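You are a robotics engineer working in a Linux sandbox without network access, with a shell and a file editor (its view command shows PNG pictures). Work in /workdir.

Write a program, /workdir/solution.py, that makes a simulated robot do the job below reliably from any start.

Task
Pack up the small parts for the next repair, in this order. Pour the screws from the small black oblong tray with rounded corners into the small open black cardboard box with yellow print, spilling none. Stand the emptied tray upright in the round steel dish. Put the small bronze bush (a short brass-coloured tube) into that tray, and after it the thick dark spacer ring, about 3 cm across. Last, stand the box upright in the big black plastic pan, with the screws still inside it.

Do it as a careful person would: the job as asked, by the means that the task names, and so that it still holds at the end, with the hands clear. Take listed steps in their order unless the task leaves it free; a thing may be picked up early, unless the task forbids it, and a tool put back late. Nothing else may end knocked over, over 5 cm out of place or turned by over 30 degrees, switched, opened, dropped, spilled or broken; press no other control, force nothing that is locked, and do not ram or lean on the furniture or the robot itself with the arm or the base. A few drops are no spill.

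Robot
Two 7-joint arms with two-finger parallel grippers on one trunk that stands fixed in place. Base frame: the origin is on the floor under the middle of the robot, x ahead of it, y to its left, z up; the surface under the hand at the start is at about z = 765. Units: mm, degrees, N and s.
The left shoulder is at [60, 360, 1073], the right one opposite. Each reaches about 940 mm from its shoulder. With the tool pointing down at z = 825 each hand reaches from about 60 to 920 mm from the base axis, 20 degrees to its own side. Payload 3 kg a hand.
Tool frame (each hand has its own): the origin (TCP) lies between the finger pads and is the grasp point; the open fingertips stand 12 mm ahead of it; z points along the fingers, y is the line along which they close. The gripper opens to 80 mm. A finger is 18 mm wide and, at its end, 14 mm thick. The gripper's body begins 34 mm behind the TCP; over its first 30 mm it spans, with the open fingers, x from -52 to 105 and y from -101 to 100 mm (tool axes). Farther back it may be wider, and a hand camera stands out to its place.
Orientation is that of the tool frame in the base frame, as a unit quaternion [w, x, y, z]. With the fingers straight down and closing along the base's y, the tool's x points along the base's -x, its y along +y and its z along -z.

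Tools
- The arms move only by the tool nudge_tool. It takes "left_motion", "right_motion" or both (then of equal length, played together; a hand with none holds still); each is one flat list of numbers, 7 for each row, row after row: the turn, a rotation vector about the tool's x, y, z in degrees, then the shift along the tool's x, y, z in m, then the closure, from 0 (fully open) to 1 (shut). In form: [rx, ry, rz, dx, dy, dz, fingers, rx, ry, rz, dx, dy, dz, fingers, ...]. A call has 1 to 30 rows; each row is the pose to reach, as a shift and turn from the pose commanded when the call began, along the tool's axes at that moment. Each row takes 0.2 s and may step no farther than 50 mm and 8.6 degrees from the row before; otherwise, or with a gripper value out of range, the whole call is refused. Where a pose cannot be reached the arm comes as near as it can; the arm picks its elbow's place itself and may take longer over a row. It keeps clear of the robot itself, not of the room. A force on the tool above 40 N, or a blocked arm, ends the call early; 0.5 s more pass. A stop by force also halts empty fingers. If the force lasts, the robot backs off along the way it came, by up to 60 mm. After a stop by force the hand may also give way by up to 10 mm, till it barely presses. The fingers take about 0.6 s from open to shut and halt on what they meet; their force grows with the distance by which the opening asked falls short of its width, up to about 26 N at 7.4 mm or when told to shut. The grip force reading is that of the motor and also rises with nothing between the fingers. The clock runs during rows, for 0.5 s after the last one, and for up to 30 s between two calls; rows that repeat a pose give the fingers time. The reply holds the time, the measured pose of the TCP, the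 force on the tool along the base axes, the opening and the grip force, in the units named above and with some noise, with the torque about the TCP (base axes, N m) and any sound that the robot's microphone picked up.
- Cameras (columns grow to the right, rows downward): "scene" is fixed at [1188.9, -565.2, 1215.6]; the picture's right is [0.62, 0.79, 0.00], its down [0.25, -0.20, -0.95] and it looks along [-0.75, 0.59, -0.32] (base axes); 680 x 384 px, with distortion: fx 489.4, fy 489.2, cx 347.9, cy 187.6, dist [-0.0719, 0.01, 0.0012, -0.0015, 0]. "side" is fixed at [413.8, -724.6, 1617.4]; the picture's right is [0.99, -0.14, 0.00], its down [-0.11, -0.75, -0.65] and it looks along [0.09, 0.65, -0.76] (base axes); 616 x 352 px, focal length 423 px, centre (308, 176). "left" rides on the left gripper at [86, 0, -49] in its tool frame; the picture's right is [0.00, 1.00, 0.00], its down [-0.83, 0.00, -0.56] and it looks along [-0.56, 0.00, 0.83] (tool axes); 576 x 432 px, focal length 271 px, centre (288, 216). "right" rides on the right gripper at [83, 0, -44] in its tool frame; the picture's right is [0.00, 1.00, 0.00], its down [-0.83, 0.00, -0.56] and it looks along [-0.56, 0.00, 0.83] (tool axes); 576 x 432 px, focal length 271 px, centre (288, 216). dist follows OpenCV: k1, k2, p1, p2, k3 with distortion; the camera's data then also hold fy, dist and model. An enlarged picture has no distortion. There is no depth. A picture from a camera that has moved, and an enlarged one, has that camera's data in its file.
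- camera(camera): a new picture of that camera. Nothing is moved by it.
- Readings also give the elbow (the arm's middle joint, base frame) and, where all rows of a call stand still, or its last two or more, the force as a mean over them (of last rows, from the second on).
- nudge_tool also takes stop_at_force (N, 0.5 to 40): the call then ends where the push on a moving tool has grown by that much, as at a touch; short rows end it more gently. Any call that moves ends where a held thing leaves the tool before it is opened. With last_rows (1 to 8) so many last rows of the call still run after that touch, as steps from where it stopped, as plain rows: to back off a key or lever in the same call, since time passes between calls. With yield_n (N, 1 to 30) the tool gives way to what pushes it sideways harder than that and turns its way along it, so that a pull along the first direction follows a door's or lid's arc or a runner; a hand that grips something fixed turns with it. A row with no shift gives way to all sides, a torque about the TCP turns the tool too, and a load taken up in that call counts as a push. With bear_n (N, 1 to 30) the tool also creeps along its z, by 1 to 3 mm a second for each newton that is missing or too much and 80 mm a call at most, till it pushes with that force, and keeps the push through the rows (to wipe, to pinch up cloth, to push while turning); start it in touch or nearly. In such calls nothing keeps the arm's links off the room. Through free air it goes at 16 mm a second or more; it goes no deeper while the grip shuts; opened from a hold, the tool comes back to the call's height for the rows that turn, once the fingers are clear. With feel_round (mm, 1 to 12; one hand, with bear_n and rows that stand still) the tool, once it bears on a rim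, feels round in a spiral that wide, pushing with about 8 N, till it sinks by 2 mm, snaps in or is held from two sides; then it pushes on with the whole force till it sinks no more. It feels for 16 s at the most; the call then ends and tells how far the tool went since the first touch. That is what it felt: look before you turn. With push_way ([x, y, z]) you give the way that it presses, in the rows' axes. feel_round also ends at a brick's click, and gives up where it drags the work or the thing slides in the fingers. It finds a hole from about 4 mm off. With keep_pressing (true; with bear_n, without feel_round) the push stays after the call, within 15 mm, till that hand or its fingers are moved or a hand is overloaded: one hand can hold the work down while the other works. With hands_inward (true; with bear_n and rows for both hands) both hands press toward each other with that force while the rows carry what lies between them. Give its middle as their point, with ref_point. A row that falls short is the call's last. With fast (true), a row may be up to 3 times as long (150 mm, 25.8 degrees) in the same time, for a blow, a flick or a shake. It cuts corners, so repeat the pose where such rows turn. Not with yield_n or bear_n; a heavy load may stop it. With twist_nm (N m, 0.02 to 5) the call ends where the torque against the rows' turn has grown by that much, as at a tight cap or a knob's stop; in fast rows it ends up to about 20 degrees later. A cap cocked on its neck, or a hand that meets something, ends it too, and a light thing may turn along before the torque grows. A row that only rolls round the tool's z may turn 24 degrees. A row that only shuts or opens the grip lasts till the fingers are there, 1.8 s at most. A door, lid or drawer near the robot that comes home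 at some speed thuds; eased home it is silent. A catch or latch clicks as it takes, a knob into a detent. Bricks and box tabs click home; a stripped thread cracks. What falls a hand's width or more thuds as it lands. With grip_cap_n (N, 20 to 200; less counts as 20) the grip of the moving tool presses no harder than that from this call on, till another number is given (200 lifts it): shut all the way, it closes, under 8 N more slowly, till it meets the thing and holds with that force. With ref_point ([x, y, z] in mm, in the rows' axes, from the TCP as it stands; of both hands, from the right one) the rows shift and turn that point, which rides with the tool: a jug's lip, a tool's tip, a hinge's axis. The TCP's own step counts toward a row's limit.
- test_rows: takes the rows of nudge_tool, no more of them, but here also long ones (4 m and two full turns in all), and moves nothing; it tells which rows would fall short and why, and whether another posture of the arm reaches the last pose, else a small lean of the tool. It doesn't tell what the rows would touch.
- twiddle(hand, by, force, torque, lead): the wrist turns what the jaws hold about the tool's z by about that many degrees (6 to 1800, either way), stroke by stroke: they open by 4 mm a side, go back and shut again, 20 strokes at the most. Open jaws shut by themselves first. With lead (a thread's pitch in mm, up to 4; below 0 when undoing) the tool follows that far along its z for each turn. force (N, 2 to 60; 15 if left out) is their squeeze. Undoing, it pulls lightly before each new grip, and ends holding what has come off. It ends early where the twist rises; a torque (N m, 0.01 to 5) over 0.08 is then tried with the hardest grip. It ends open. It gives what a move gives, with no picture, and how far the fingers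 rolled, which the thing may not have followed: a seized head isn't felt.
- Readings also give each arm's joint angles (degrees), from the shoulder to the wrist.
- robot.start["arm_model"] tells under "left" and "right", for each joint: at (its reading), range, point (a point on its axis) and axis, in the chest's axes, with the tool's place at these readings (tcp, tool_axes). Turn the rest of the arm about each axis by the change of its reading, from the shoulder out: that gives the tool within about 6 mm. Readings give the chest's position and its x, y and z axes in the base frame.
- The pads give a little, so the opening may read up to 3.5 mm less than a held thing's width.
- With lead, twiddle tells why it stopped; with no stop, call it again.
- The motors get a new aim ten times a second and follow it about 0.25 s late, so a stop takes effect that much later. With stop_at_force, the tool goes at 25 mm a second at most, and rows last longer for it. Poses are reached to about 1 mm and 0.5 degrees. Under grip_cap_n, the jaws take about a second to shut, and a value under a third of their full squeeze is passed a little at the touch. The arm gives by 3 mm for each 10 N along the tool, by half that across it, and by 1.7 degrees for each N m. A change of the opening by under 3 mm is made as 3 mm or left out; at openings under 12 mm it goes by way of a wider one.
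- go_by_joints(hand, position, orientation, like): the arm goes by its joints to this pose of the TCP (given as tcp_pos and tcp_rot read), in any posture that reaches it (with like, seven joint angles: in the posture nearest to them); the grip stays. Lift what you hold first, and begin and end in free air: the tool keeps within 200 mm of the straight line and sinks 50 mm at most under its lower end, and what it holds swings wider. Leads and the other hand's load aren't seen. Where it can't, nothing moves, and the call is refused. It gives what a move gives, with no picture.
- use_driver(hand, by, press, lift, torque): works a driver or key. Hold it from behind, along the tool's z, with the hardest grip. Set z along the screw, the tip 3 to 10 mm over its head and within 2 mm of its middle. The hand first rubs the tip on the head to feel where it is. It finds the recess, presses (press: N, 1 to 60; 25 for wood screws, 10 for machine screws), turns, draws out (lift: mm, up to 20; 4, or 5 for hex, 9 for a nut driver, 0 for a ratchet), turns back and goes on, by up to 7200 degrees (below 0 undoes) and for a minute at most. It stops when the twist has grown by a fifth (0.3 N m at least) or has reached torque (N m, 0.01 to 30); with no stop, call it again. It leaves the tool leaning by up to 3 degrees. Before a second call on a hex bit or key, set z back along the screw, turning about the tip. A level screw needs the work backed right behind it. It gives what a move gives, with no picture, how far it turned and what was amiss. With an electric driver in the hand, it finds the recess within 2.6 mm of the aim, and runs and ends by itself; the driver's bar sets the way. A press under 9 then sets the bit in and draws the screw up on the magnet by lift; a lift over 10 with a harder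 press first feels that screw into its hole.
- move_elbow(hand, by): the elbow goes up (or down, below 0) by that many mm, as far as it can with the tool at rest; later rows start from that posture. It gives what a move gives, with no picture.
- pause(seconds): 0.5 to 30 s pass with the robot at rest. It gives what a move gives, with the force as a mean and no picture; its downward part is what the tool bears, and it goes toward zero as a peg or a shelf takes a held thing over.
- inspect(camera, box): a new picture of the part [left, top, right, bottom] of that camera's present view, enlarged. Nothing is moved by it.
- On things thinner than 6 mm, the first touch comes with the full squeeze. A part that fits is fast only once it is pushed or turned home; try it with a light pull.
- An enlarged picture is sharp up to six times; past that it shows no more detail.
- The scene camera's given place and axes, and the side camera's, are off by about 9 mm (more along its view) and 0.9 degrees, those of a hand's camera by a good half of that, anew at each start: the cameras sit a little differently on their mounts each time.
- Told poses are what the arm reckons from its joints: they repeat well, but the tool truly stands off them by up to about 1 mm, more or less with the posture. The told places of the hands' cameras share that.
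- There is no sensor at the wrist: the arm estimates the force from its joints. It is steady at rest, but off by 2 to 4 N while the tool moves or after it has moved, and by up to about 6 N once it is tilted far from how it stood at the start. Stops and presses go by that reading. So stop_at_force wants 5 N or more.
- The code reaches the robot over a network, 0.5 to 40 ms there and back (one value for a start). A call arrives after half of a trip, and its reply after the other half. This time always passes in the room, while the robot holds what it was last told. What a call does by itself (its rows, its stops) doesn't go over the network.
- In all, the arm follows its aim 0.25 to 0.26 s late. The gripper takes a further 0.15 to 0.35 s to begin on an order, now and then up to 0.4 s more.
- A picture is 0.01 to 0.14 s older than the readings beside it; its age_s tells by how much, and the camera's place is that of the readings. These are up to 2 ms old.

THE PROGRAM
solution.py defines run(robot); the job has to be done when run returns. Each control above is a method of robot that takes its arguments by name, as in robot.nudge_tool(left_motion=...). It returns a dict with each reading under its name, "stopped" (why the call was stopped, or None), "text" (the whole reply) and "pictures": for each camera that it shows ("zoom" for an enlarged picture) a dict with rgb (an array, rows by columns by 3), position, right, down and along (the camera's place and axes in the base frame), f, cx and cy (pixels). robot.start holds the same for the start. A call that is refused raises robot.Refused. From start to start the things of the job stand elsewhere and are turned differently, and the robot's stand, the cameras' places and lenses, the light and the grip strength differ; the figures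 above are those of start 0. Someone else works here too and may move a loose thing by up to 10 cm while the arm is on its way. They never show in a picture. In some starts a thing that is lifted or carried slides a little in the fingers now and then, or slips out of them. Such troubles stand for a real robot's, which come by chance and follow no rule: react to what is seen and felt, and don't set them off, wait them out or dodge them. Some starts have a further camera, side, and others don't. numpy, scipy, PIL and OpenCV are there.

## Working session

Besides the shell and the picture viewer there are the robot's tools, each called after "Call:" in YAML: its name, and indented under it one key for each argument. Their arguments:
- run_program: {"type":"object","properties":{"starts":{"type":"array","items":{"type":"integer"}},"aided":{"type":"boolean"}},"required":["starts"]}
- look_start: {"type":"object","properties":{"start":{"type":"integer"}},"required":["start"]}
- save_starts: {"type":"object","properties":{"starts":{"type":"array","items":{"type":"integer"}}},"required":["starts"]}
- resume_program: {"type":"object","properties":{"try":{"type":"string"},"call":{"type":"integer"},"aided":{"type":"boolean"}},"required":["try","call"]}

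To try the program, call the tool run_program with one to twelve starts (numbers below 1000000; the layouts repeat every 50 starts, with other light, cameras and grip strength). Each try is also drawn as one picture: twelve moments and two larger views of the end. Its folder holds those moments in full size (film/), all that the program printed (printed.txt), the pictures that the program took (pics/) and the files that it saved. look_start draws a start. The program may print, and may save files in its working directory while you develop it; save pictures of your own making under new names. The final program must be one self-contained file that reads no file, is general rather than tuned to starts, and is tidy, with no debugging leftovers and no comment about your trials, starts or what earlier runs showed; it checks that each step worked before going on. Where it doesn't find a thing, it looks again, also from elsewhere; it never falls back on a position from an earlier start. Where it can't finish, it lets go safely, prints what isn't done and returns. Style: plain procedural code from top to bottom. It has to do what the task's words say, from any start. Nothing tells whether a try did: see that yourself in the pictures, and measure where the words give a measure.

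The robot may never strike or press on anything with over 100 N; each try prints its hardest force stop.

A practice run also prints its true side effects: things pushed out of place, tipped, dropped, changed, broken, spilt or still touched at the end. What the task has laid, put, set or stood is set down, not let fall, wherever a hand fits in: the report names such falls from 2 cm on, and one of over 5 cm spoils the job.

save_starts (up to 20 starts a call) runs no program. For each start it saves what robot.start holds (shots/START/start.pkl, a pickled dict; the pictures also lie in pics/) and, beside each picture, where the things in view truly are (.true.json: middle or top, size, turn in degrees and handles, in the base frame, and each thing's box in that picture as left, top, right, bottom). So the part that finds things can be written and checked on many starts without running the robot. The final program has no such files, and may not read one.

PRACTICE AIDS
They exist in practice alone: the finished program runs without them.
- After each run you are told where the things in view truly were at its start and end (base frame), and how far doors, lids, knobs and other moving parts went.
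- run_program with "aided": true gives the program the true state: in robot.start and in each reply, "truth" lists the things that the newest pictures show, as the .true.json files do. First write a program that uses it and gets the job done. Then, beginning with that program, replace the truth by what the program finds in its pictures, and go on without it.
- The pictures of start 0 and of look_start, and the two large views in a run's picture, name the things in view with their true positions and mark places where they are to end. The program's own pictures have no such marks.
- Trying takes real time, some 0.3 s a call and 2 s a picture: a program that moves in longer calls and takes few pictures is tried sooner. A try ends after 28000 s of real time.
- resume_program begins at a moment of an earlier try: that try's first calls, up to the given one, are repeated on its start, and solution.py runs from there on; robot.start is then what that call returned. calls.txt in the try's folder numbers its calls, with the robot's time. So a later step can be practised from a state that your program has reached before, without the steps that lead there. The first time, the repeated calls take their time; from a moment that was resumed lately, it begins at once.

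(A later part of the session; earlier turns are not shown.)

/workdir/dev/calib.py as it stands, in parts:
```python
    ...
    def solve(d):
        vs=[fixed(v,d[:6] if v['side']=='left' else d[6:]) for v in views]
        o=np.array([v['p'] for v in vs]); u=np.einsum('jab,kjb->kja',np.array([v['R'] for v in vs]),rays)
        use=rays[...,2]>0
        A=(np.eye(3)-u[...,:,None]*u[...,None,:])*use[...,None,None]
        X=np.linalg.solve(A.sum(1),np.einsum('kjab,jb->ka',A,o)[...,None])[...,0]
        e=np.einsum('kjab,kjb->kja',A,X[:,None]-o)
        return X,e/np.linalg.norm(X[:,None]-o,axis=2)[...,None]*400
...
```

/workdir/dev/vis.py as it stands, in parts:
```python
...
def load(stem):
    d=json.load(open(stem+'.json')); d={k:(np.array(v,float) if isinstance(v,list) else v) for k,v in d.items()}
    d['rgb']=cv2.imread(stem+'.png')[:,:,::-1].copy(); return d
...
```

View /tmp/a.png

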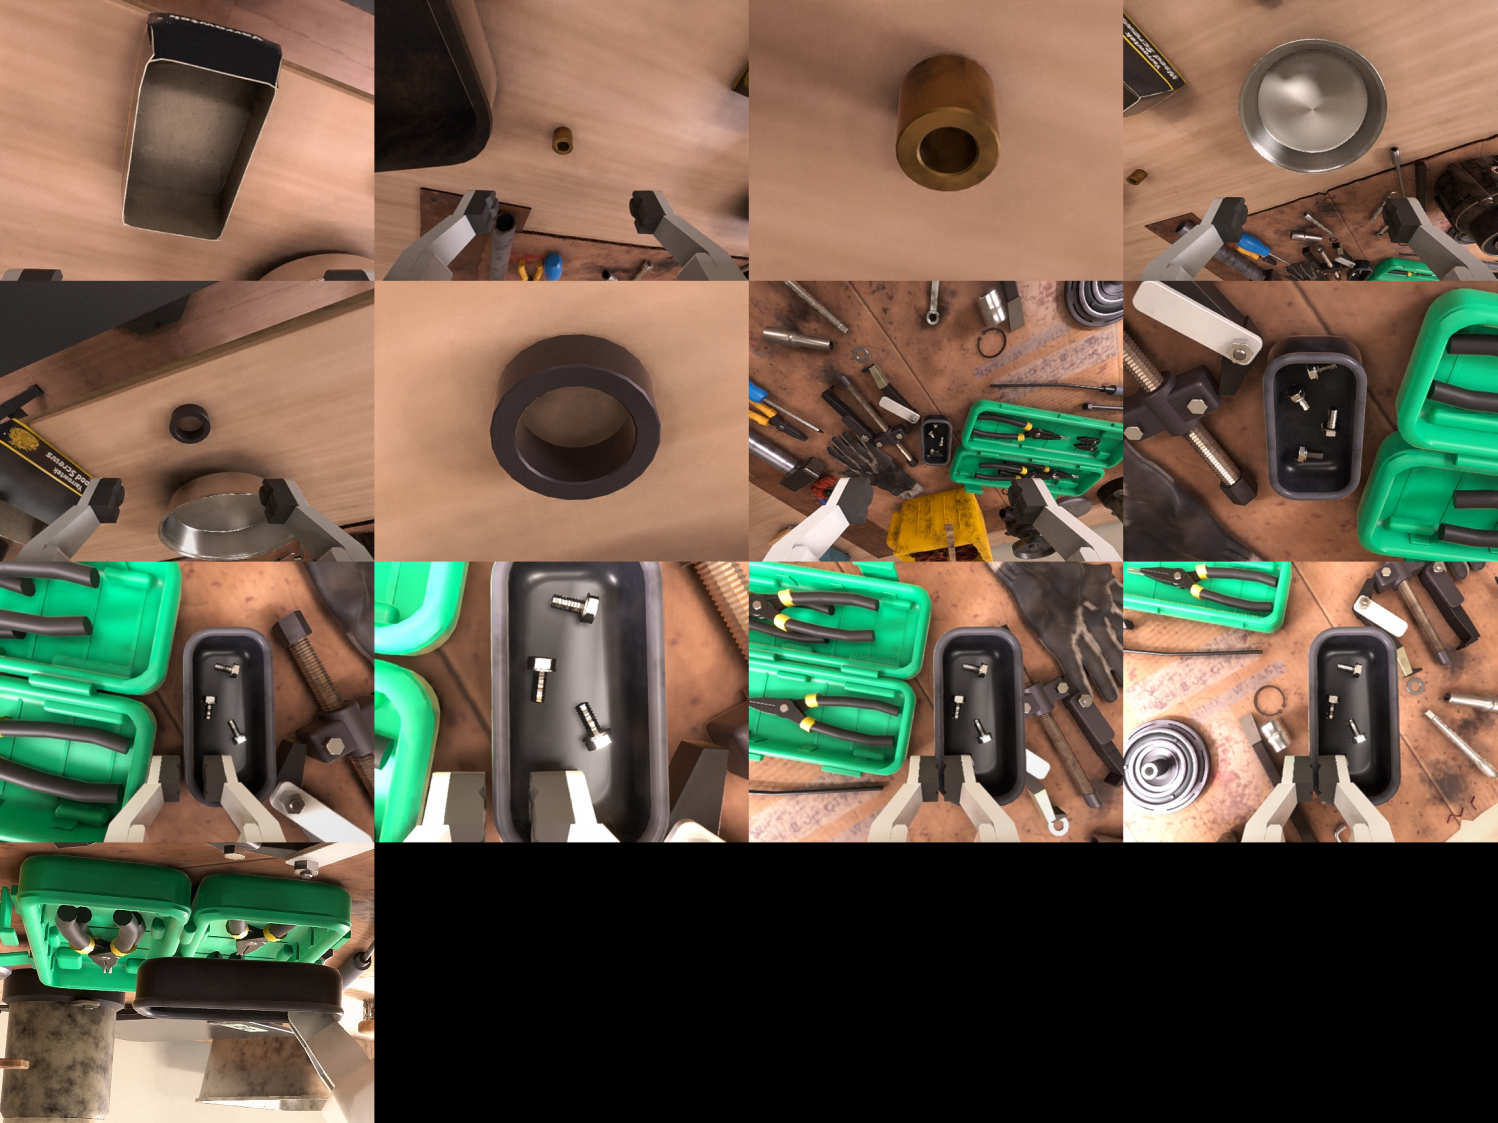

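```bash
cd /workdir && mkdir -p src && python -c "
import pickle,numpy as np
s=pickle.load(open('shots/0/start.pkl','rb')); m=s['arm_model']
for side in m:
  if side in('left','right'):
    for k,v in m[side].items(): print(side,k,np.round(v,2).tolist())
print(s.keys())
"
cat > src/10_head.py <<'EOF'
"""Pour the screws into the box, stand the tray in the dish, put the bush and the ring
into the tray and stand the box in the pan.

Units are mm and degrees. A pose is a 4 x 4 matrix in the base frame; a thing's pose has
its origin in the middle of its foot and its x axis along its length.
"""
import cv2
import numpy as np
from numpy.linalg import inv, norm
from scipy.optimize import least_squares
from scipy.spatial.transform import Rotation

MAT = 765.0
TABLE = MAT - 5
UP = np.array([0, 0, 1.0])
MIRROR = {'left': 1, 'right': -1}
CAMERA_ON_TOOL = np.array([85.0, 0, -47])

# The rim of each thing: length, width, corner radius, height over the foot, breadth.
RIMS = {
    'tray': (97.3, 48.8, 16, 22.5, 4.4),
    'box': (94.5, 56, 4, 54, 0),
    'dish': (149.5, 149.5, 74.75, 42, 0),
    'pan': (224, 165, 33, 58.5, 0),
    'bush': (17.7, 17.7, 8.85, 18, 4),
    'ring': (33.6, 33.6, 16.8, 12, 4.8),
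}

# Balls that cover the hand, in the tool frame: x, y, z, radius.
HAND = np.array([(0, y, z, 22) for y in (-80, -40, 0, 40, 80) for z in (-55, -85)]
                + [(90, 0, -60, 22), (-40, 0, -62, 18), (0, 0, -130, 50), (0, 0, -230, 60)], float)

world = {}


class Trouble(Exception):
    """A step did not work."""


# ---------------------------------------------------------------- geometry

def rot(vector):
    return cv2.Rodrigues(np.radians(np.asarray(vector, float)))[0]


def rotvec(matrix):
    return Rotation.from_matrix(matrix[:3, :3]).as_rotvec(degrees=True)


def frame(place=(0, 0, 0), turn=(0, 0, 0)):
    pose = np.eye(4)
    pose[:3, :3], pose[:3, 3] = rot(turn), place
    return pose


def upright(place, yaw):
    return frame(place, yaw * UP)


def downward(lean=0.0):
    """The tool with its fingers down, tipped by lean toward +x, and its camera on the -x side."""
    return frame(turn=(0, 180 - lean, 0))


def raised(pose, by):
    return frame(by * UP) @ pose


def at_height(pose, z):
    return raised(pose, z - pose[2, 3])


def yaw_of(pose):
    return np.degrees(np.arctan2(-pose[0, 1], pose[1, 1]))


def tilt_of(pose):
    return np.degrees(np.arccos(np.clip(pose[2, 2], -1, 1)))


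def wrap(angle):
    return (angle + 180) % 360 - 180


def apply(pose, points):
    return np.asarray(points) @ pose[:3, :3].T + pose[:3, 3]


def apart(one, other):
    return norm(one[:3, 3] - other[:3, 3])


def divide(poses, step, turn):
    """The poses after the first, with others between them so that no step is too long."""
    rows = []
    for one, other in zip(poses, poses[1:]):
        shift, swing = (inv(one) @ other)[:3, 3], rotvec(inv(one) @ other)
        count = int(max(norm(shift) / step, norm(swing) / turn)) + 1
        rows += [one @ frame(shift * k / count, swing * k / count) for k in range(1, count + 1)]
    return rows


def outline(length, width, corner, gap):
    """Points about gap apart round a rounded rectangle, and their outward normals."""
    half = np.array([length / 2 - corner, width / 2 - corner, 0])
    points, normals = [], []
    for quarter, signs in enumerate(((1, 1, 0), (-1, 1, 0), (-1, -1, 0), (1, -1, 0))):
        count = max(1, round(np.pi / 2 * corner / gap))
        for k in range(count):
            normals.append(rot(90 * (quarter + (k + .5) / count) * UP)[:, 0])
            points.append(half * signs + corner * normals[-1])
        out, along, _ = rot(90 * (quarter + 1) * UP).T
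        straight = 2 * half[quarter % 2]
        count = round(straight / gap)
        for k in range(count):
            normals.append(out)
            points.append(half * signs + corner * out + (k + .5) / count * straight * along)
    return np.array(points), np.array(normals)

EOF
cat > src/20_arm.py <<'EOF'

# ---------------------------------------------------------------- the arms

def call(control, **arguments):
    reply = getattr(world['robot'], control)(**arguments)
    if 'left_tcp_pos' in reply:
        world['readings'] = reply
    return reply


def reading(side, name):
    return np.array(world['readings'][f'{side}_{name}'], float)


def tcp(side):
    turn = Rotation.from_quat(np.roll(reading(side, 'tcp_rot'), -1))
    return frame(reading(side, 'tcp_pos'), turn.as_rotvec(degrees=True))


def linkage(side, angles):
    """The joints' axes and points and the tool's pose at these joint angles."""
    start = world['robot'].start
    model = start['arm_model'][side]
    link = frame(start['chest position'])
    link[:3, :3] = np.transpose(start['chest axes'])
    axes, points = [], []
    for axis, point, change in zip(model['axis'], model['point'], angles - np.array(model['at'])):
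        axes.append(link[:3, :3] @ axis)
        points.append(apply(link, point))
        joint = frame(turn=change * np.array(axis))
        joint[:3, 3] = point - joint[:3, :3] @ point
        link = link @ joint
    tool = frame(model['tcp'])
    tool[:3, :3] = np.transpose(model['tool_axes'])
    return np.array(axes), np.array(points), link @ tool


def solve_joints(side, angles, goal, rounds=12):
    """Joint angles near the given ones that bring the tool to the goal, or None."""
    low, high = np.transpose(world['robot'].start['arm_model'][side]['range'])
    for _ in range(rounds):
        axes, points, tool = linkage(side, angles)
        error = np.r_[(goal - tool)[:3, 3] / 5.2, rotvec(goal @ inv(tool))]
        if np.abs(error).max() < .15:
            return angles
        jacobian = np.r_[np.cross(axes, tool[:3, 3] - points).T / 300, axes.T]
        change = jacobian.T @ np.linalg.solve(jacobian @ jacobian.T + 1e-3 * np.eye(6), error)
        angles = np.clip(angles + change / max(1, np.abs(change).max() / 15), low + 3, high - 3)
    return None


def posture(side, goal):
    """Joint angles with the elbow up that reach the goal, or None."""
    model = world['robot'].start['arm_model'][side]
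    x, y, _ = goal[:3, 3] - linkage(side, np.array(model['at']))[1][1]
    bearing, middle = np.degrees(np.arctan2(y, x)), np.mean(model['range'][6])
    roll = middle + wrap(MIRROR[side] * (yaw_of(goal) - bearing) - middle)
    return solve_joints(side, np.array([-MIRROR[side] * bearing, 20, 0, 90, 0, 50, roll]), goal, 60)


def obstacles(*ignored):
    """The tops of everything that stands well above the table, as points."""
    tops = [world['relief']]
    for name, pose in world['things'].items():
        length, width, corner, height, _ = RIMS[name]
        if name not in ignored:
            tops.append(apply(pose, outline(length + 8, width + 8, corner + 4, 15)[0] + height * UP))
    return np.concatenate(tops)


def clearance(side, angles, tops):
    """How far the hand, the wrist and the forearm stay from the table and from the tops."""
    axes, points, tool = linkage(side, angles)
    wrist, forearm, housing = points[5], points[4] - points[3], -MIRROR[side] * axes[5]
    forearm = axes[4] * np.sign(axes[4] @ forearm)
    arm = [wrist - back * forearm + out * housing
           for back, out in ((0, 0), (0, 70), (80, 60), (100, 0), (170, 20), (250, 0))]
    middles, radii = np.r_[apply(tool, HAND[:, :3]), arm], np.r_[HAND[:, 3], np.full(len(arm), 60)]
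    offsets = middles[:, None] - tops
    offsets[..., 2] = np.maximum(offsets[..., 2], 0)
    gaps = np.minimum(norm(offsets, axis=2).min(axis=1, initial=1e3), middles[:, 2] - MAT - radii / 2)
    return (gaps - radii).min()


def rehearse(side, poses, tops, angles=None):
    """The cost of leading the tool through the poses; infinite if out of reach or not clear."""
    angles = reading(side, 'joint angles') if angles is None else angles
    low, high = np.transpose(world['robot'].start['arm_model'][side]['range'])
    room, slack, travel = 40, 25, 0
    for pose in divide([linkage(side, angles)[2]] + poses, 60, 16):
        before, angles = angles, solve_joints(side, angles, pose)
        if angles is None:
            return np.inf
        room = min(room, clearance(side, angles, tops))
        if room < 0:
            return np.inf
        slack = min(slack, (angles - low).min(), (high - angles).min())
        travel += np.abs(angles - before).max()
    return travel / 30 - room - slack


def routes(start, goal, height):
    """The ways from start to goal by way of that height, turning one way round or the other."""
    start, end = at_height(start, max(height, start[2, 3])), at_height(goal, max(height, goal[2, 3]))
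    short = wrap(yaw_of(goal) - yaw_of(start))
    ways = []
    for swing in [short] + [short - np.copysign(360, short)] * (abs(short) > 60):
        rest = rotvec(inv(frame(turn=swing * UP) @ start) @ end)
        way = []
        for part in np.linspace(0, 1, 7):
            way.append(frame(turn=part * swing * UP) @ start @ frame(turn=part * rest))
            way[-1][:3, 3] = start[:3, 3] + part * (end - start)[:3, 3]
        ways.append(way + [goal])
    return ways


def rows_of(side, rows):
    motion = []
    for row in rows:
        change = inv(tcp(side)) @ row
        motion += [*rotvec(change), *change[:3, 3] / 1000, world['closure'][side]]
    return [float(number) for number in motion]


def try_move(side, poses, step=40, turn=7.5, **options):
    """Lead the tool straight through the poses; False if something stopped it."""
    rows = divide([tcp(side)] + poses, step, turn)
    for first in range(0, len(rows), 22):
        motion = {side + '_motion': rows_of(side, rows[first:first + 22])}
        if call('nudge_tool', **motion, **options)['stopped']:
            return False
    return apart(tcp(side), poses[-1]) < 5 and norm(rotvec(inv(tcp(side)) @ poses[-1])) < 3


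def move(side, poses, step=40, turn=7.5):
    if not try_move(side, poses, step, turn):
        raise Trouble(f'the {side} hand did not get where it was sent')


def feel(side, goal, force=7):
    """Go slowly to the goal, stop at a touch, and tell how far short of it the tool is."""
    try_move(side, [goal], step=3, stop_at_force=force)
    return apart(tcp(side), goal)


def set_fingers(side, opening):
    world['closure'][side] = float(np.clip(1 - opening / 80, 0, 1))
    call('nudge_tool', **{side + '_motion': rows_of(side, [tcp(side)] * 3)})
    return float(reading(side, 'opening'))


def fly(side, goal):
    """Bring the empty hand to the goal from above."""
    if apart(tcp(side), goal) < 120 and norm(rotvec(inv(tcp(side)) @ goal)) < 30:
        return move(side, [goal])
    height = TABLE + 200
    if tcp(side)[2, 3] < height - 10:
        try_move(side, [at_height(tcp(side), height)])
    above = at_height(goal, max(goal[2, 3], height))
    angles = posture(side, above)
    if angles is None:
        raise Trouble(f'the {side} hand does not reach')
    call('go_by_joints', hand=side, position=above[:3, 3].tolist(), like=angles.tolist(),
         orientation=np.roll(Rotation.from_matrix(above[:3, :3]).as_quat(), 1).tolist())
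    move(side, [goal])


def park(side):
    fly(side, upright((380, 450 * MIRROR[side], TABLE + 340), 0) @ downward(-20))

EOF
cat > src/mech.py <<'EOF'

import time, pickle
NAMES={'tray':'screw tray','box':'box of wood screws','dish':'steel parts dish','pan':'drain pan','ring':'spacer ring','bush':'bronze bush'}
TR={}; LOG=[]; BUSY=set()
_call=call
def call(control,**a):
    p0={s:tcp(s)[:3,3] for s in MIRROR}
    r=_call(control,**a)
    if r.get('stopped'): print('  STOP',control,str(r['stopped'])[:90])
    if 'truth' in r and 'clock' in r:
        LOG.append((control,r['clock'],tcp('left'),tcp('right'),r['left_opening'],r['right_opening'],r['truth']))
        for t in r['truth']:
            for k,n in NAMES.items():
                if t['name']==n:
                    if k in TR and k not in BUSY and norm(np.array(t['centre'])-TR[k]['centre'])>4:
                        c=np.array(TR[k]['centre'])
                        print('  MOVED',k,c,t['centre'],t['yaw']-TR[k]['yaw'],'t',r['clock'],control,[(round(norm(p0[s]-c)),round(norm(tcp(s)[:3,3]-c))) for s in MIRROR])
                    TR[k]=t
    return r
def true(k):
    t=TR[k]; world['things'][k]=upright([*t['centre'][:2],t['centre'][2]-t['size'][2]/2],t['yaw']); return world['things'][k]
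def inhand(side,k,tag):
    print(' ',tag,k,(inv(tcp(side))@np.r_[TR[k]['centre'],1])[:3].round(1),'tilt',TR[k]['tilt'],'open',reading(side,'opening'))
def screws(rel):
    return [apply(inv(rel),t['centre']).round().astype(int).tolist() for t in world['readings']['truth'] if t['name']=='screw']
def pouring(box,heading,hold,angles):
    out=[]
    for a in angles:
        lip=upright(box[:3,3]+(54+20+22*max(0,np.cos(np.radians(a))))*UP,heading)@frame((-6,0,0),(0,a,0))
        out.append(lip@frame((-45,0,-22))@inv(hold))
    return out
def best(side,options,tops):
    c=[(extra+rehearse(side,w+more,tops),i) for i,(extra,w,more,key) in enumerate(options)]
    cost,i=min(c); print('  plan %.0f of %d'%(cost,sum(np.isfinite(x[0]) for x in c)),options[i][3])
    if not np.isfinite(cost): raise Trouble('no plan')
    return options[i]
def small(side,k,opening,at):
    BUSY.clear()
    for _ in range(3):
        P=true(k); tray=true('tray')
        g=min((upright(P[:3,3]+16*UP,y)@downward() for y in (yaw_of(tray)+90,yaw_of(tray)-90)),key=lambda g:abs(posture(side,g)[6]+20))
        set_fingers(side,opening); fly(side,raised(g,60))
        if apart(true(k),P)<3: break
    move(side,[raised(g,20)]); BUSY.add(k); feel(side,g); set_fingers(side,0); inhand(side,k,'shut')
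    move(side,[raised(g,25)],10); inhand(side,k,'lift'); move(side,[raised(g,80)],20); inhand(side,k,'lift')
    for _ in range(3):
        tray=true('tray'); d=upright(apply(tray,(at,0,2+16)),yaw_of(g))@downward()
        move(side,routes(tcp(side),raised(d,45),TABLE+90)[0]); inhand(side,k,'over')
        if apart(true('tray'),tray)<3: break
    move(side,[raised(d,25)]); print('  short',feel(side,raised(d,-2)).round(1)); w=float(reading(side,'opening')); set_fingers(side,w+6); move(side,[raised(d,30)],10)
    print('  in tray',apply(inv(true('tray')),TR[k]['centre']).round(1),TR[k]['tilt']); return d
def run(robot):
    try: job(robot)
    except Trouble as e: print('TROUBLE',e)
    pickle.dump(LOG,open('log.pkl','wb'))
def job(robot):
    world.update(robot=robot,readings=robot.start,closure={'left':0.,'right':0.},things={})
    call('pause',seconds=.5)
    for k in TR: true(k)
    print('missing',[k for k in NAMES if k not in TR])
    c=true('tray')[:3,3]+[-270,237,0]; world['relief']=np.array([[c[0]+r*np.cos(a),c[1]+r*np.sin(a),885] for r in(0,35,70) for a in np.arange(0,6.28,.3)])
    park('right'); side='left'
    grasp=frame((-34,21.5,28),(0,0,180))@downward(-37); hold=inv(grasp)
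    set_fingers(side,13)
    for _ in range(3):
        tray=true('tray'); fly(side,tray@frame((-25,0,60))@grasp)
        if apart(true('tray'),tray)<3: break
    move(side,[raised(tray@grasp,18)],15); BUSY.add('tray'); feel(side,tray@grasp); set_fingers(side,0); inhand(side,'tray','shut')
    move(side,[tray@frame((-2,0,10))@grasp,tray@frame((-25,0,60))@grasp],8); inhand(side,'tray','lift')
    for _ in range(3):
        box=true('box'); opts=[]; t0=time.time()
        for off in range(0,360,15):
            P=pouring(box,yaw_of(box)+off,hold,range(0,126,25))
            opts+=[(20*np.cos(np.radians(off))**2,w,P,off) for w in routes(tcp(side),P[0],P[0][2,3]+10)]
        _,w,P,off=best(side,opts,obstacles('tray')); print('  t %.1f'%(time.time()-t0),'heading',wrap(yaw_of(box)+off).round())
        move(side,w,25,6); inhand(side,'tray','carried')
        if apart(true('box'),box)<3: break
    h=yaw_of(box)+off; rel=upright(box[:3,3],h); print('  again %.0f'%rehearse(side,P,obstacles('tray')),reading(side,'joint angles'))
    a0=0
    for a in (60,95,105,115,125):
        move(side,pouring(box,h,hold,np.linspace(a0,a,4)[1:]),25,5 if a<100 else 2); a0=a; print('  ',a,screws(rel))
    print('  room %.0f'%clearance(side,reading(side,'joint angles'),obstacles('tray')),reading(side,'joint angles')); inhand(side,'tray','poured')
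    move(side,pouring(box,h,hold,range(100,-1,-25)),25,7)
    for _ in range(3):
        dish=true('dish'); opts=[]
        for y in range(0,360,20):
            d=upright(dish[:3,3]+6*UP,y)@grasp
            opts+=[(0,w,[d],y) for w in routes(tcp(side),raised(d,60),TABLE+105)]
        _,w,(d,),y=best(side,opts,obstacles('tray','dish')); move(side,w,25,6); inhand(side,'tray','over dish')
        if apart(true('dish'),dish)<3: break
    move(side,[raised(d,12)],15); print('  short',feel(side,raised(d,-6)).round(1)); inhand(side,'tray','down'); set_fingers(side,13); move(side,[raised(d,60)],10)
    print('  tray in dish',apply(inv(dish),TR['tray']['centre']).round(1),TR['tray']['tilt'])
    d=small(side,'bush',45,16)
    tray=true('tray'); set_fingers(side,0); p=upright(apply(tray,(-12,0,18)),yaw_of(d))@downward()
    move(side,[raised(p,30)]); feel(side,p); BUSY.add('tray'); e=upright(apply(tray,(14,0,18)),yaw_of(d))@downward(); feel(side,e); move(side,[raised(p,0),raised(p,40)],10)
    print('  pushed',apply(inv(true('tray')),TR['bush']['centre']).round(1),TR['bush']['tilt'],'tray moved',apart(true('tray'),tray).round(1))
    small(side,'ring',55,-9.5)
    park(side); side='right'; BUSY.clear(); set_fingers(side,80)
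    for _ in range(3):
        box=true('box'); g=min((upright(box[:3,3]+39*UP,yaw_of(box)+y)@downward() for y in (0,180)),key=lambda g:abs(posture(side,g)[6]+20))
        fly(side,raised(g,70))
        if apart(true('box'),box)<3: break
    move(side,[raised(g,32)]); BUSY.add('box'); print('  short',feel(side,g).round(1)); set_fingers(side,0); inhand(side,'box','shut')
    move(side,[raised(g,25)],10); inhand(side,'box','lift');  move(side,[raised(g,80)],20); inhand(side,'box','lift')
    for _ in range(3):
        pan=true('pan'); opts=[]
        for y in (0,180):
            d=upright(pan[:3,3]+41*UP,yaw_of(pan)+y)@downward(); opts+=[(0,w,[d],y) for w in routes(tcp(side),raised(d,78),0)]
        _,w,(d,),y=best(side,opts,obstacles('box','pan')); move(side,w,25,6); inhand(side,'box','over pan')
        if apart(true('pan'),pan)<3: break
    move(side,[raised(d,20)],15); print('  short',feel(side,raised(d,-6)).round(1)); set_fingers(side,80); move(side,[raised(d,60)],10); park(side)
    print('  box in pan',apply(inv(pan),TR['box']['centre']).round(1),TR['box']['tilt'],screws(true('box')),'clock',world['readings']['clock'])
EOF
cat src/10_head.py src/20_arm.py src/mech.py > solution.py
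```

```text
left at [4.37, -24.78, 5.97, 139.94, 2.75, 64.75, 8.58]
left range [[-164.0, 164.0], [-99.0, 99.0], [-164.0, 164.0], [6.0, 174.0], [-164.0, 164.0], [-33.0, 179.0], [-209.0, 119.0]]
left point [[60.0, 360.0, 0.0], [60.0, 360.0, 0.0], [-72.1, 370.1, 286.9], [1.5, 355.9, 321.3], [379.1, 294.6, 232.0], [379.1, 294.6, 232.0], [466.1, 281.5, 125.0]]
left axis [[0.0, 0.0, -1.0], [0.08, 1.0, 0.0], [0.42, -0.03, -0.91], [0.17, 0.98, 0.04], [-0.89, 0.14, 0.43], [0.15, 0.99, 0.0], [0.0, -0.0, 1.0]]Traceback (most recent call last):
  File "<string>", line 6, in <module>
    for k,v in m[side].items(): print(side,k,np.round(v,2).tolist())
                                             ~~~~~~~~^^^^^
    return _wrapfunc(a, 'round', decimals=decimals, out=out)
    return _wrapit(obj, method, *args, **kwds)
    result = getattr(arr, method)(*args, **kwds)
numpy._core._exceptions._UFuncOutputCastingError: Cannot cast ufunc 'multiply' output from dtype('float64') to dtype('bool') with casting rule 'same_kind'
```

Call:
run_program:
  starts: [3]
  aided: true

```text
start 3: the program crashed; ended at 19 s after 10 calls; force stops 0; side effects: screw tray is still touched; picture: runs/009_start3/film.png
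truly, at the start (base frame, mm): screw tray middle [900.0, -26.0, 776.0], turned -28.0 degrees; box of wood screws middle [496.0, -105.0, 786.0], turned -78.0 degrees; screw middle [924.0, -41.0, 772.0], turned 46.0 degrees; steel parts dish middle [345.0, 96.0, 781.0], turned 68.0 degrees; bronze bush middle [368.0, -121.0, 769.0], turned -65.0 degrees; spacer ring middle [404.0, 237.0, 766.0], turned 158.0 degrees; drain pan middle [326.0, -361.0, 789.0], turned 94.0 degrees; compressor shaft middle [626.0, 204.0, 878.0], turned to -0.0 degrees (shut 0.0, open 360.0); compressor middle [630.0, 211.0, 820.0], turned -90.0 degrees; socket wrench middle [584.0, 100.0, 768.0], turned 4.0 degrees; cold chisel middle [679.0, 134.0, 770.0], turned 1.0 degrees; hook pick middle [647.0, 69.0, 769.0], turned -32.0 degrees; 8 mm spanner middle [711.0, 74.0, 767.0], turned 147.0 degrees; wire scrap middle [595.0, -16.0, 766.0], turned -82.0 degrees; screwdriver middle [720.0, -201.0, 778.0], turned 17.0 degrees; short socket middle [765.0, 111.0, 776.0], turned 5.0 degrees
truly, at the end (base frame, mm): screw tray middle [878.0, -15.0, 835.0], turned -28.0 degrees; box of wood screws middle [496.0, -105.0, 786.0], turned -78.0 degrees; screw middle [902.0, -30.0, 831.0], turned 46.0 degrees; steel parts dish middle [345.0, 96.0, 781.0], turned 68.0 degrees; bronze bush middle [368.0, -121.0, 769.0], turned -65.0 degrees; spacer ring middle [404.0, 237.0, 766.0], turned 158.0 degrees; drain pan middle [326.0, -361.0, 789.0], turned 94.0 degrees; puller left jaw middle [815.0, -41.0, 773.0], turned to -0.0 degrees (shut -8.0, open 30.0); straight circlip pliers handle middle [930.0, 98.0, 775.0], turned to 0.0 degrees (shut 0.0, open 32.0); circlip middle [802.0, 103.0, 766.0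], turned -150.0 degrees; puller screw middle [854.0, -87.0, 774.0], turned to -0.0 degrees (shut 0.0, open 360.0); bearing puller middle [858.0, -87.0, 774.0], turned 179.0 degrees; straight circlip pliers middle [955.0, 101.0, 775.0], turned 51.0 degrees; short socket middle [765.0, 111.0, 776.0], turned 5.0 degrees; thrust washer middle [738.0, -48.0, 766.0], turned -90.0 degrees; puller tip middle [753.0, -85.0, 774.0], slid to -0.0 (shut -50.0, open 20.0)
truly, parts that move: compressor shaft turns from 0 (shut) to 360 (open) degrees: -0 at the start, -0 to -0 on the way, -0 at the end; puller left jaw turns from -8 (shut) to 30 (open) degrees: -0 at the start, -0 to -0 on the way, -0 at the end; straight circlip pliers handle turns from 0 (shut) to 32 (open) degrees: 0 at the start, 0 to 0 on the way, 0 at the end; puller screw turns from 0 (shut) to 360 (open) degrees: -0 at the start, -0 to -0 on the way, -0 at the end; puller tip slides from -50 (shut) to 20 (open) mm: -0 at the start, -0 to -0 on the way, -0 at the end; puller right jaw turns from -8 (shut) to 30 (open) degrees: -0 at the start, -0 to -0 on the way, -0 at the end; second case latch turns from 0 (shut) to 100 (open) degrees: -0 at the start, -0 to -0 on the way, -0 at the end; bent circlip pliers handle turns from 0 (shut) to 32 (open) degrees: 0 at the start, 0 to 0 on the way, 0 at the end
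missing []
  shut tray [17.  22.3 34.9] tilt 0 open 2.8
  lift tray [16.8 21.9 34.8] tilt 0 open 2.8
Traceback (most recent call last):
  File "solution.py", line 342, in run
    try: job(robot)
         ~~~^^^^^^^
  File "solution.py", line 363, in job
    opts+=[(20*np.cos(np.radians(off))**2,w,P,off) for w in routes(tcp(side),P[0],P[0][2,3]+10)]
                                                            ~~~~~~^^^^^^^^^^^^^^^^^^^^^^^^^^^^^
  File "solution.py", line 226, in routes
    for swing in [short] + [short - np.copysign(360, short)] * (abs(short) > 60):
                           ~~~~~~~~~~~~~~~~~~~~~~~~~~~~~~~~~~^~~~~~~~~~~~~~~~~~~
TypeError: can't multiply sequence by non-int of type 'numpy.bool'
```

```bash
cd /workdir && sed -i 's/\* (abs(short) > 60):/* int(abs(short) > 60):/' src/20_arm.py && cat src/10_head.py src/20_arm.py src/mech.py > solution.py
```

```text
(no output)
```

Call:
run_program:
  starts: [3]
  aided: true

```text
start 3: the program ran to its end; ended at 118 s after 67 calls; force stops 0; side effects: screw box is still touched; picture: runs/010_start3/film.png
truly, at the start (base frame, mm): screw tray middle [900.0, -26.0, 776.0], turned -28.0 degrees; box of wood screws middle [496.0, -105.0, 786.0], turned -78.0 degrees; screw middle [924.0, -41.0, 772.0], turned 46.0 degrees; steel parts dish middle [345.0, 96.0, 781.0], turned 68.0 degrees; bronze bush middle [368.0, -121.0, 769.0], turned -65.0 degrees; spacer ring middle [404.0, 237.0, 766.0], turned 158.0 degrees; drain pan middle [326.0, -361.0, 789.0], turned 94.0 degrees; compressor shaft middle [626.0, 204.0, 878.0], turned to -0.0 degrees (shut 0.0, open 360.0); compressor middle [630.0, 211.0, 820.0], turned -90.0 degrees; socket wrench middle [584.0, 100.0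, 768.0], turned 4.0 degrees; cold chisel middle [679.0, 134.0, 770.0], turned 1.0 degrees; hook pick middle [647.0, 69.0, 769.0], turned -32.0 degrees; 8 mm spanner middle [711.0, 74.0, 767.0], turned 147.0 degrees; wire scrap middle [595.0, -16.0, 766.0], turned -82.0 degrees; screwdriver middle [720.0, -201.0, 778.0], turned 17.0 degrees; short socket middle [765.0, 111.0, 776.0], turned 5.0 degrees
truly, at the end (base frame, mm): screw tray middle [346.0, 98.0, 785.0], turned 80.0 degrees; box of wood screws middle [496.0, -104.0, 866.0], turned -78.0 degrees; screw middle [516.0, -78.0, 846.0], turned 59.0 degrees; screw middle [485.0, -72.0, 846.0], turned 8.0 degrees; screw middle [517.0, -91.0, 846.0], turned 1.0 degrees; steel parts dish middle [345.0, 96.0, 781.0], turned 68.0 degrees; bronze bush middle [351.0, 132.0, 787.0], turned -66.0 degrees; spacer ring middle [344.0, 89.0, 784.0], turned 158.0 degrees; drain pan middle [326.0, -361.0, 789.0], turned 94.0 degrees; wire scrap middle [598.0, -40.0, 766.0], turned -20.0 degrees; wire scrap middle [595.0, -16.0, 766.0], turned -82.0 degrees; extension bar middle [664.0, -56.0, 770.0], turned -164.0 degrees; deep socket middle [692.0, -94.0, 773.0], turned -129.0 degrees; screwdriver middle [720.0, -201.0, 778.0], turned 17.0 degrees; socket wrench middle [584.0, 100.0, 768.0], turned 4.0 degrees; hook pick middle [647.0, 69.0, 769.0], turned -32.0 degrees
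truly, parts that move: compressor shaft turns from 0 (shut) to 360 (open) degrees: -0 at the start, -0 to -0 on the way, -0 at the end; puller left jaw turns from -8 (shut) to 30 (open) degrees: -0 at the start, -0 to -0 on the way, -0 at the end; straight circlip pliers handle turns from 0 (shut) to 32 (open) degrees: 0 at the start, 0 to 0 on the way, 0 at the end; puller screw turns from 0 (shut) to 360 (open) degrees: -0 at the start, -0 to -0 on the way, -0 at the end; puller tip slides from -50 (shut) to 20 (open) mm: -0 at the start, -0 to -0 on the way, -0 at the end; puller right jaw turns from -8 (shut) to 30 (open) degrees: -0 at the start, -0 to -0 on the way, -0 at the end; second case latch turns from 0 (shut) to 100 (open) degrees: -0 at the start, -0 to -0 on the way, -0 at the end; bent circlip pliers handle turns from 0 (shut) to 32 (open) degrees: 0 at the start, 0 to 0 on the way, 0 at the end
missing []
  shut tray [17.6 21.4 33.7] tilt 0 open 3.1
  lift tray [17.3 21.7 34.2] tilt 0 open 3.1
  plan -22 of 3 105
  t 0.9 heading 27.0
  carried tray [17.8 20.9 32.7] tilt 0 open 3.1
  again -31 [121.3  53.6 -62.1 117.9  15.1  36.5 -95.2]
   60 [[-21, -5, 82]]
   95 [[-17, -3, 79]]
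   105 [[-17, -5, 82]]
   115 [[26, 2, 6]]
   125 [[26, 2, 6]]
  room 8 [  32.4   67.1  -15.1   60.1   73.9  125.1 -137. ]
  poured tray [18.7 21.2 33.4] tilt 125 open 3.1
  plan -51 of 16 80
  over dish tray [15.9 21.8 34.6] tilt 4 open 3.1
  STOP nudge_tool stopped in row 4 (left hand): the force on the tool changed by as much as was asked; the c
  short 12.8
  down tray [18.2 20.7 33.6] tilt 0 open 3.1
  tray in dish [ 0.  0. 25.] 0
  shut bush [-0.2  0.1  6.5] tilt 0 open 17.4
  lift bush [-0.8  0.2  6.9] tilt 1 open 17.4
  lift bush [-1.   0.2  6. ] tilt 0 open 17.4
  over bush [-0.5  0.5  8.6] tilt 0 open 17.4
  STOP nudge_tool stopped in row 9 (left hand): the force on the tool changed by as much as was asked; the c
  short 6.1
  in tray [16.3 -0.2 13. ] 0
  pushed [34.4  1.  13. ] 0 tray moved 2.2
  shut ring [-0.2 -0.   9.6] tilt 0 open 32.8
  lift ring [-0.7 -0.1  9.6] tilt 0 open 32.8
  lift ring [ 0.   0.1 10.1] tilt 1 open 32.8
  over ring [ 0.1  0.1 14.1] tilt 0 open 32.5
  STOP nudge_tool stopped in row 8 (left hand): the force on the tool changed by as much as was asked; the c
  short 7.6
  in tray [-9.2  0.4 10. ] 0
  short 0.7
  shut box [ 0.   0.5 12.5] tilt 0 open 66.9
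  lift box [ 0.2  0.2 12.7] tilt 1 open 66.9
  lift box [-0.5 -0.2 12.8] tilt 0 open 66.9
  plan inf of 0 0
TROUBLE no plan
```

View /workdir/runs/010_start3/film.png

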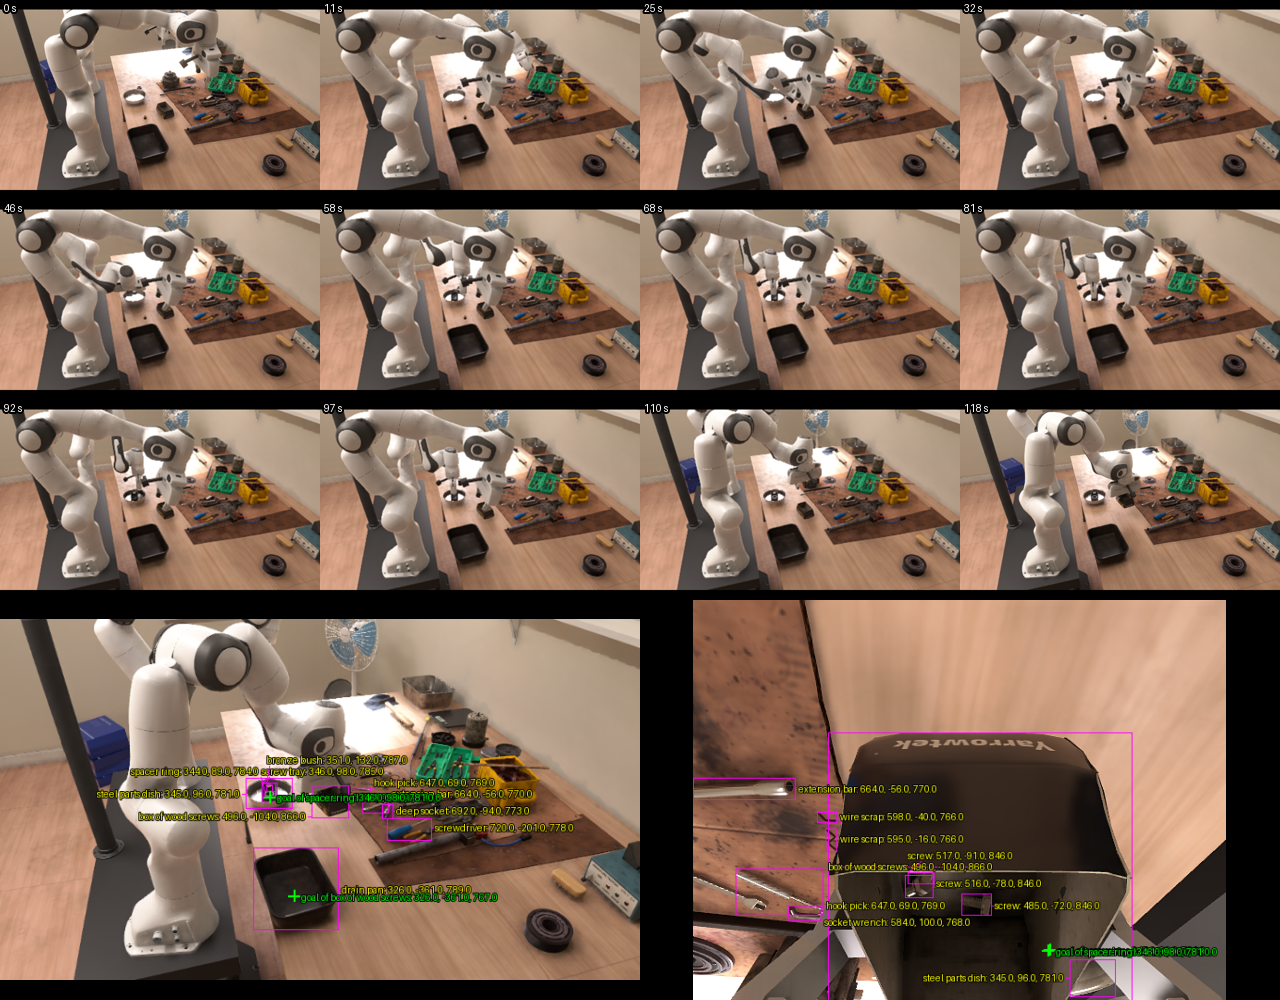

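```bash
cd /workdir && ls runs/010_start3 runs/010_start3/film; tail -5 runs/010_start3/calls.txt | cut -c1-200; python - <<'EOF'
import pickle,numpy as np
exec(open('src/10_head.py').read()+open('src/20_arm.py').read())
s=pickle.load(open('shots/3/start.pkl','rb'))
class R: start=s
world.update(robot=R,readings=s)
for y in (94,-86):
  for z in (879,801):
    g=upright((326,-361,z),y)@downward(); q=posture('right',g); print(y,z,None if q is None else (q.round(),clearance('right',q,np.zeros((0,3)))))
L=pickle.load(open('runs/010_start3/log.pkl','rb')); print(L[-1][3].round(2))
EOF
```

```text
runs/010_start3:
calls.txt
film
film.png
log.pkl
pics
printed.txt
solution.py

runs/010_start3/film:
00_0s.png
01_11s.png
02_25s.png
03_32s.png
04_46s.png
05_58s.png
06_68s.png
07_81s.png
08_92s.png
09_97s.png
10_110s.png
11_118s.png
63 111.8 s nudge_tool
64 114.6 s nudge_tool
65 116.1 s nudge_tool
66 117.2 s nudge_tool
67 118.3 s nudge_tool
94 879 None
94 801 None
-86 879 None
-86 801 None
[[ 2.100e-01 -9.800e-01  0.000e+00  4.958e+02]
 [-9.800e-01 -2.100e-01 -0.000e+00 -1.045e+02]
 [ 0.000e+00 -0.000e+00 -1.000e+00  8.788e+02]
 [ 0.000e+00  0.000e+00  0.000e+00  1.000e+00]]
```

```bash
cd /workdir && cat > src/exp1.py <<'EOF'
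import pickle
def run(robot):
    world.update(robot=robot,readings=robot.start,closure={'left':0.,'right':0.},things={},relief=np.zeros((0,3)))
    log=[]
    def go(side,poses,show=True):
        for P in poses:
            q0=reading(side,'joint angles'); P0=tcp(side)
            t=call('test_rows',**{side+'_motion':rows_of(side,divide([tcp(side),P],40,7.5))})['text']
            ok=try_move(side,[P]); log.append((side,q0,P0,P,reading(side,'joint angles')))
            q=q0
            for X in divide([P0,P],40,7.5):
                q=solve_joints(side,q,X) if q is not None else None
            if show: print(side,P[:3,3].round(),ok,reading(side,'joint angles').round(),None if q is None else (q-reading(side,'joint angles')).round(),'' if 'every row' in t else t[:150])
    park('left')
    fly('right',upright((450,-360,930),90)@downward())
    go('right',[upright((x,-360,930),90)@downward() for x in (380,340,310,280,250,220)])
    go('right',[upright((280,-360,z),90)@downward() for z in (930,980,1050)])
    go('right',[upright((x,y,930),90)@downward() for x,y in ((400,-360),(450,-100),(380,-230),(300,-350),(300,-500))])
    go('right',[upright((450,-500,1000),0)@downward()]); park('right')
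    fly('left',upright((700,50,980),152)@downward(-37))
    go('left',[upright((600,0,980),152-a)@downward(-37) for a in (0,60,120)])
    go('left',[upright((450,-100,980),32)@downward(a) for a in (-37,0,30,60,85)])
    pickle.dump(log,open('log.pkl','wb'))
EOF
cat src/10_head.py src/20_arm.py src/exp1.py > solution.py
```

```text
(no output)
```

Call:
run_program:
  starts: [3]
  aided: true

```text
start 3: the program ran to its end; ended at 51 s after 54 calls; force stops 0; side effects: none; picture: runs/011_start3/film.png
truly, at the start (base frame, mm): screw tray middle [900.0, -26.0, 776.0], turned -28.0 degrees; box of wood screws middle [496.0, -105.0, 786.0], turned -78.0 degrees; screw middle [924.0, -41.0, 772.0], turned 46.0 degrees; steel parts dish middle [345.0, 96.0, 781.0], turned 68.0 degrees; bronze bush middle [368.0, -121.0, 769.0], turned -65.0 degrees; spacer ring middle [404.0, 237.0, 766.0], turned 158.0 degrees; drain pan middle [326.0, -361.0, 789.0], turned 94.0 degrees; compressor shaft middle [626.0, 204.0, 878.0], turned to -0.0 degrees (shut 0.0, open 360.0); compressor middle [630.0, 211.0, 820.0], turned -90.0 degrees; socket wrench middle [584.0, 100.0, 768.0], turned 4.0 degrees; cold chisel middle [679.0, 134.0, 770.0], turned 1.0 degrees; hook pick middle [647.0, 69.0, 769.0], turned -32.0 degrees; 8 mm spanner middle [711.0, 74.0, 767.0], turned 147.0 degrees; wire scrap middle [595.0, -16.0, 766.0], turned -82.0 degrees; screwdriver middle [720.0, -201.0, 778.0], turned 17.0 degrees; short socket middle [765.0, 111.0, 776.0], turned 5.0 degrees
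truly, at the end (base frame, mm): screw tray middle [900.0, -26.0, 776.0], turned -28.0 degrees; box of wood screws middle [496.0, -105.0, 786.0], turned -78.0 degrees; screw middle [924.0, -41.0, 772.0], turned 46.0 degrees; steel parts dish middle [345.0, 96.0, 781.0], turned 68.0 degrees; bronze bush middle [368.0, -121.0, 769.0], turned -65.0 degrees; spacer ring middle [404.0, 237.0, 766.0], turned 158.0 degrees; drain pan middle [326.0, -361.0, 789.0], turned 94.0 degrees; extension bar middle [664.0, -56.0, 770.0], turned -164.0 degrees; socket wrench middle [584.0, 100.0, 768.0], turned 4.0 degrees; deep socket middle [692.0, -94.0, 773.0], turned -129.0 degrees; hook pick middle [647.0, 69.0, 769.0], turned -32.0 degrees; screwdriver middle [720.0, -201.0, 778.0], turned 17.0 degrees; compressor shaft middle [626.0, 204.0, 878.0], turned to -0.0 degrees (shut 0.0, open 360.0); thrust washer middle [738.0, -48.0, 766.0], turned -90.0 degrees; puller tip middle [753.0, -85.0, 774.0], slid to -0.0 (shut -50.0, open 20.0); 8 mm spanner middle [711.0, 74.0, 767.0], turned 147.0 degrees
truly, parts that move: compressor shaft turns from 0 (shut) to 360 (open) degrees: -0 at the start, -0 to -0 on the way, -0 at the end; long nose pliers handle turns from 0 (shut) to 32 (open) degrees: 0 at the start, 0 to 0 on the way, 0 at the end; puller tip slides from -50 (shut) to 20 (open) mm: -0 at the start, -0 to -0 on the way, -0 at the end
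ht hand would fall short: row 1, 2 (row 1: the arm would meet the robot's body; short by 22.0 mm and 0.0 degrees; no clear posture reaches the last
right [ 280. -360. 1050.] True [ 48. -86. -39. 168. -39.  94. -49.] None 
right [ 400. -360.  930.] True [ 66. -59. -74. 160. -64.  67. -45.] [-0.  1.  1.  0.  0. -1. -0.] 
right [ 450. -100.  930.] True [124. -42. -90. 139. -54.  57. -19.] [ 0.  0. -0. -0.  0. -0. -0.] 
right [ 380. -230.  930.] True [ 87. -53. -71. 160. -60.  62. -25.] [-1.  1.  0.  0.  1. -1. -1.] 
right [ 300. -350.  930.] False [ -53.  -99.   74.  174.   75.  100. -137.] None right hand would fall short: row 4 (row 4: joint 2, 4 at its end (1 is at the shoulder); short by 8.0 mm and 0.0 degrees; no clear posture reaches the
right [ 300. -500.  930.] True [ -89.  -80.   72.  170.   70.   83. -169.] None 
right [ 450. -500. 1000.] True [-106.  -81.   71.  142.   70.   94.  -70.] [-1. -3. -0. -0.  2.  3. -1.] 
left [600.   0. 980.] True [  48.   16.  -15.  129.   -8.   -1. -166.] [ 1.  0. -1. -0.  2.  0. -2.] 
left [600.   0. 980.] True [ -43.   71.   84.  114.  -58.   43. -208.] None 
left [600.   0. 980.] False [ -41.   99.   98.  110.  -78.   68. -209.] None left hand would fall short: row 2, 3, 4, 5, 6, 7, 8, 9 (row 2: joint 2, 7 at its end (1 is at the shoulder); short by 1.0 mm and 7.0 degrees; another 
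left [ 450. -100.  980.] False [ -41.   98.   98.  110.  -78.   68. -209.] None left hand would fall short: row 1, 2, 3, 4, 5, 6, 7, 8 (row 1: joint 2, 7 at its end (1 is at the shoulder); short by 18.0 mm and 6.0 degrees; another
left [ 450. -100.  980.] False [ -41.   99.   99.  110.  -79.   69. -209.] None left hand would fall short: row 1, 2, 3, 4, 5, 6, 7, 8, 9 (row 1: joint 2, 7 at its end (1 is at the shoulder); short by 13.0 mm and 6.0 degrees; anot
left [ 450. -100.  980.] False [ -38.   99.  101.  111.  -83.   75. -209.] None left hand would fall short: row 2, 3, 4, 5, 6, 7, 8, 9, 10, 11 (row 2: joint 2, 7 at its end (1 is at the shoulder); short by 13.0 mm and 8.0 degrees;
left [ 450. -100.  980.] False [ -31.   99.  105.  112.  -93.   91. -209.] None left hand would fall short: row 3, 4, 5, 6, 7, 8, 9, 10, 11, 12, 13, 14 (row 3: joint 2, 7 at its end (1 is at the shoulder); short by 4.0 mm and 4.0 
left [ 450. -100.  980.] False [ -15.   63.   89.  110.  -92.   98. -209.] None left hand would fall short: row 7, 8, 9, 10, 11, 12, 13, 14 (row 7: joint 7 at its end (1 is at the shoulder); short by 9.0 mm and 7.0 degrees; anothe
```

```bash
cd /workdir && head -9 runs/011_start3/printed.txt | cut -c1-260; python - <<'EOF'
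import pickle,numpy as np
s=pickle.load(open('shots/3/start.pkl','rb')); m=s['arm_model']
print(m.keys(), m['right'].keys()); print({k:v for k,v in m['right'].items() if k not in('point','axis')})
EOF
```

```text
right [ 380. -360.  930.] True [  1. -26.  -1. 169.  -1.  37. -90.] [ 1. -0. -2. -0. -1.  0.  1.] 
right [ 340. -360.  930.] True [ 53. -65. -66. 170. -62.  70. -47.] None 
right [ 310. -360.  930.] False [ 49. -67. -64. 173. -62.  71. -48.] None right hand would fall short: row 1 (row 1: the arm would meet the robot's body; short by 15.0 mm and 0.0 degrees; another posture of the arm reaches t
right [ 280. -360.  930.] False [ 50. -67. -64. 173. -62.  71. -48.] None right hand would fall short: row 1, 2 (row 1: the arm would meet the robot's body; short by 23.0 mm and 0.0 degrees; no clear posture reaches the last
right [ 250. -360.  930.] False [ 49. -68. -64. 173. -61.  71. -48.] None right hand would fall short: row 1, 2 (row 1: the arm would meet the robot's body; short by 37.0 mm and 0.0 degrees; no clear posture reaches the last
right [ 220. -360.  930.] False [ 49. -68. -64. 173. -61.  71. -48.] None right hand would fall short: row 1, 2, 3 (row 1: the arm would meet the robot's body; short by 35.0 mm and 0.0 degrees; no clear posture reaches the l
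right [ 280. -360.  930.] False [ 49. -68. -64. 173. -61.  71. -48.] None right hand would fall short: row 1, 2 (row 1: the arm would meet the robot's body; short by 22.0 mm and 0.0 degrees; no clear posture reaches the last
right [ 280. -360.  980.] False [ 49. -73. -63. 174. -62.  76. -47.] None right hand would fall short: row 1, 2 (row 1: the arm would meet the robot's body; short by 22.0 mm and 0.0 degrees; no clear posture reaches the last
right [ 280. -360. 1050.] True [ 48. -86. -39. 168. -39.  94. -49.] None 
dict_keys(['left', 'right']) dict_keys(['at', 'range', 'point', 'axis', 'slides', 'tcp', 'tool_axes'])
{'at': [-0.9, -5.4, -0.56, 113.73, -0.05, 71.64, -1.43], 'range': [[-164.0, 164.0], [-99.0, 99.0], [-164.0, 164.0], [6.0, 174.0], [-164.0, 164.0], [-33.0, 179.0], [-209.0, 119.0]], 'slides': [False, False, False, False, False, False, False], 'tcp': [590.8, -373.7, 72.9], 'tool_axes': [[-1.0, 0.0002, -0.0005], [0.0002, 1.0, 0.0], [0.0005, 0.0, -1.0]]}
```

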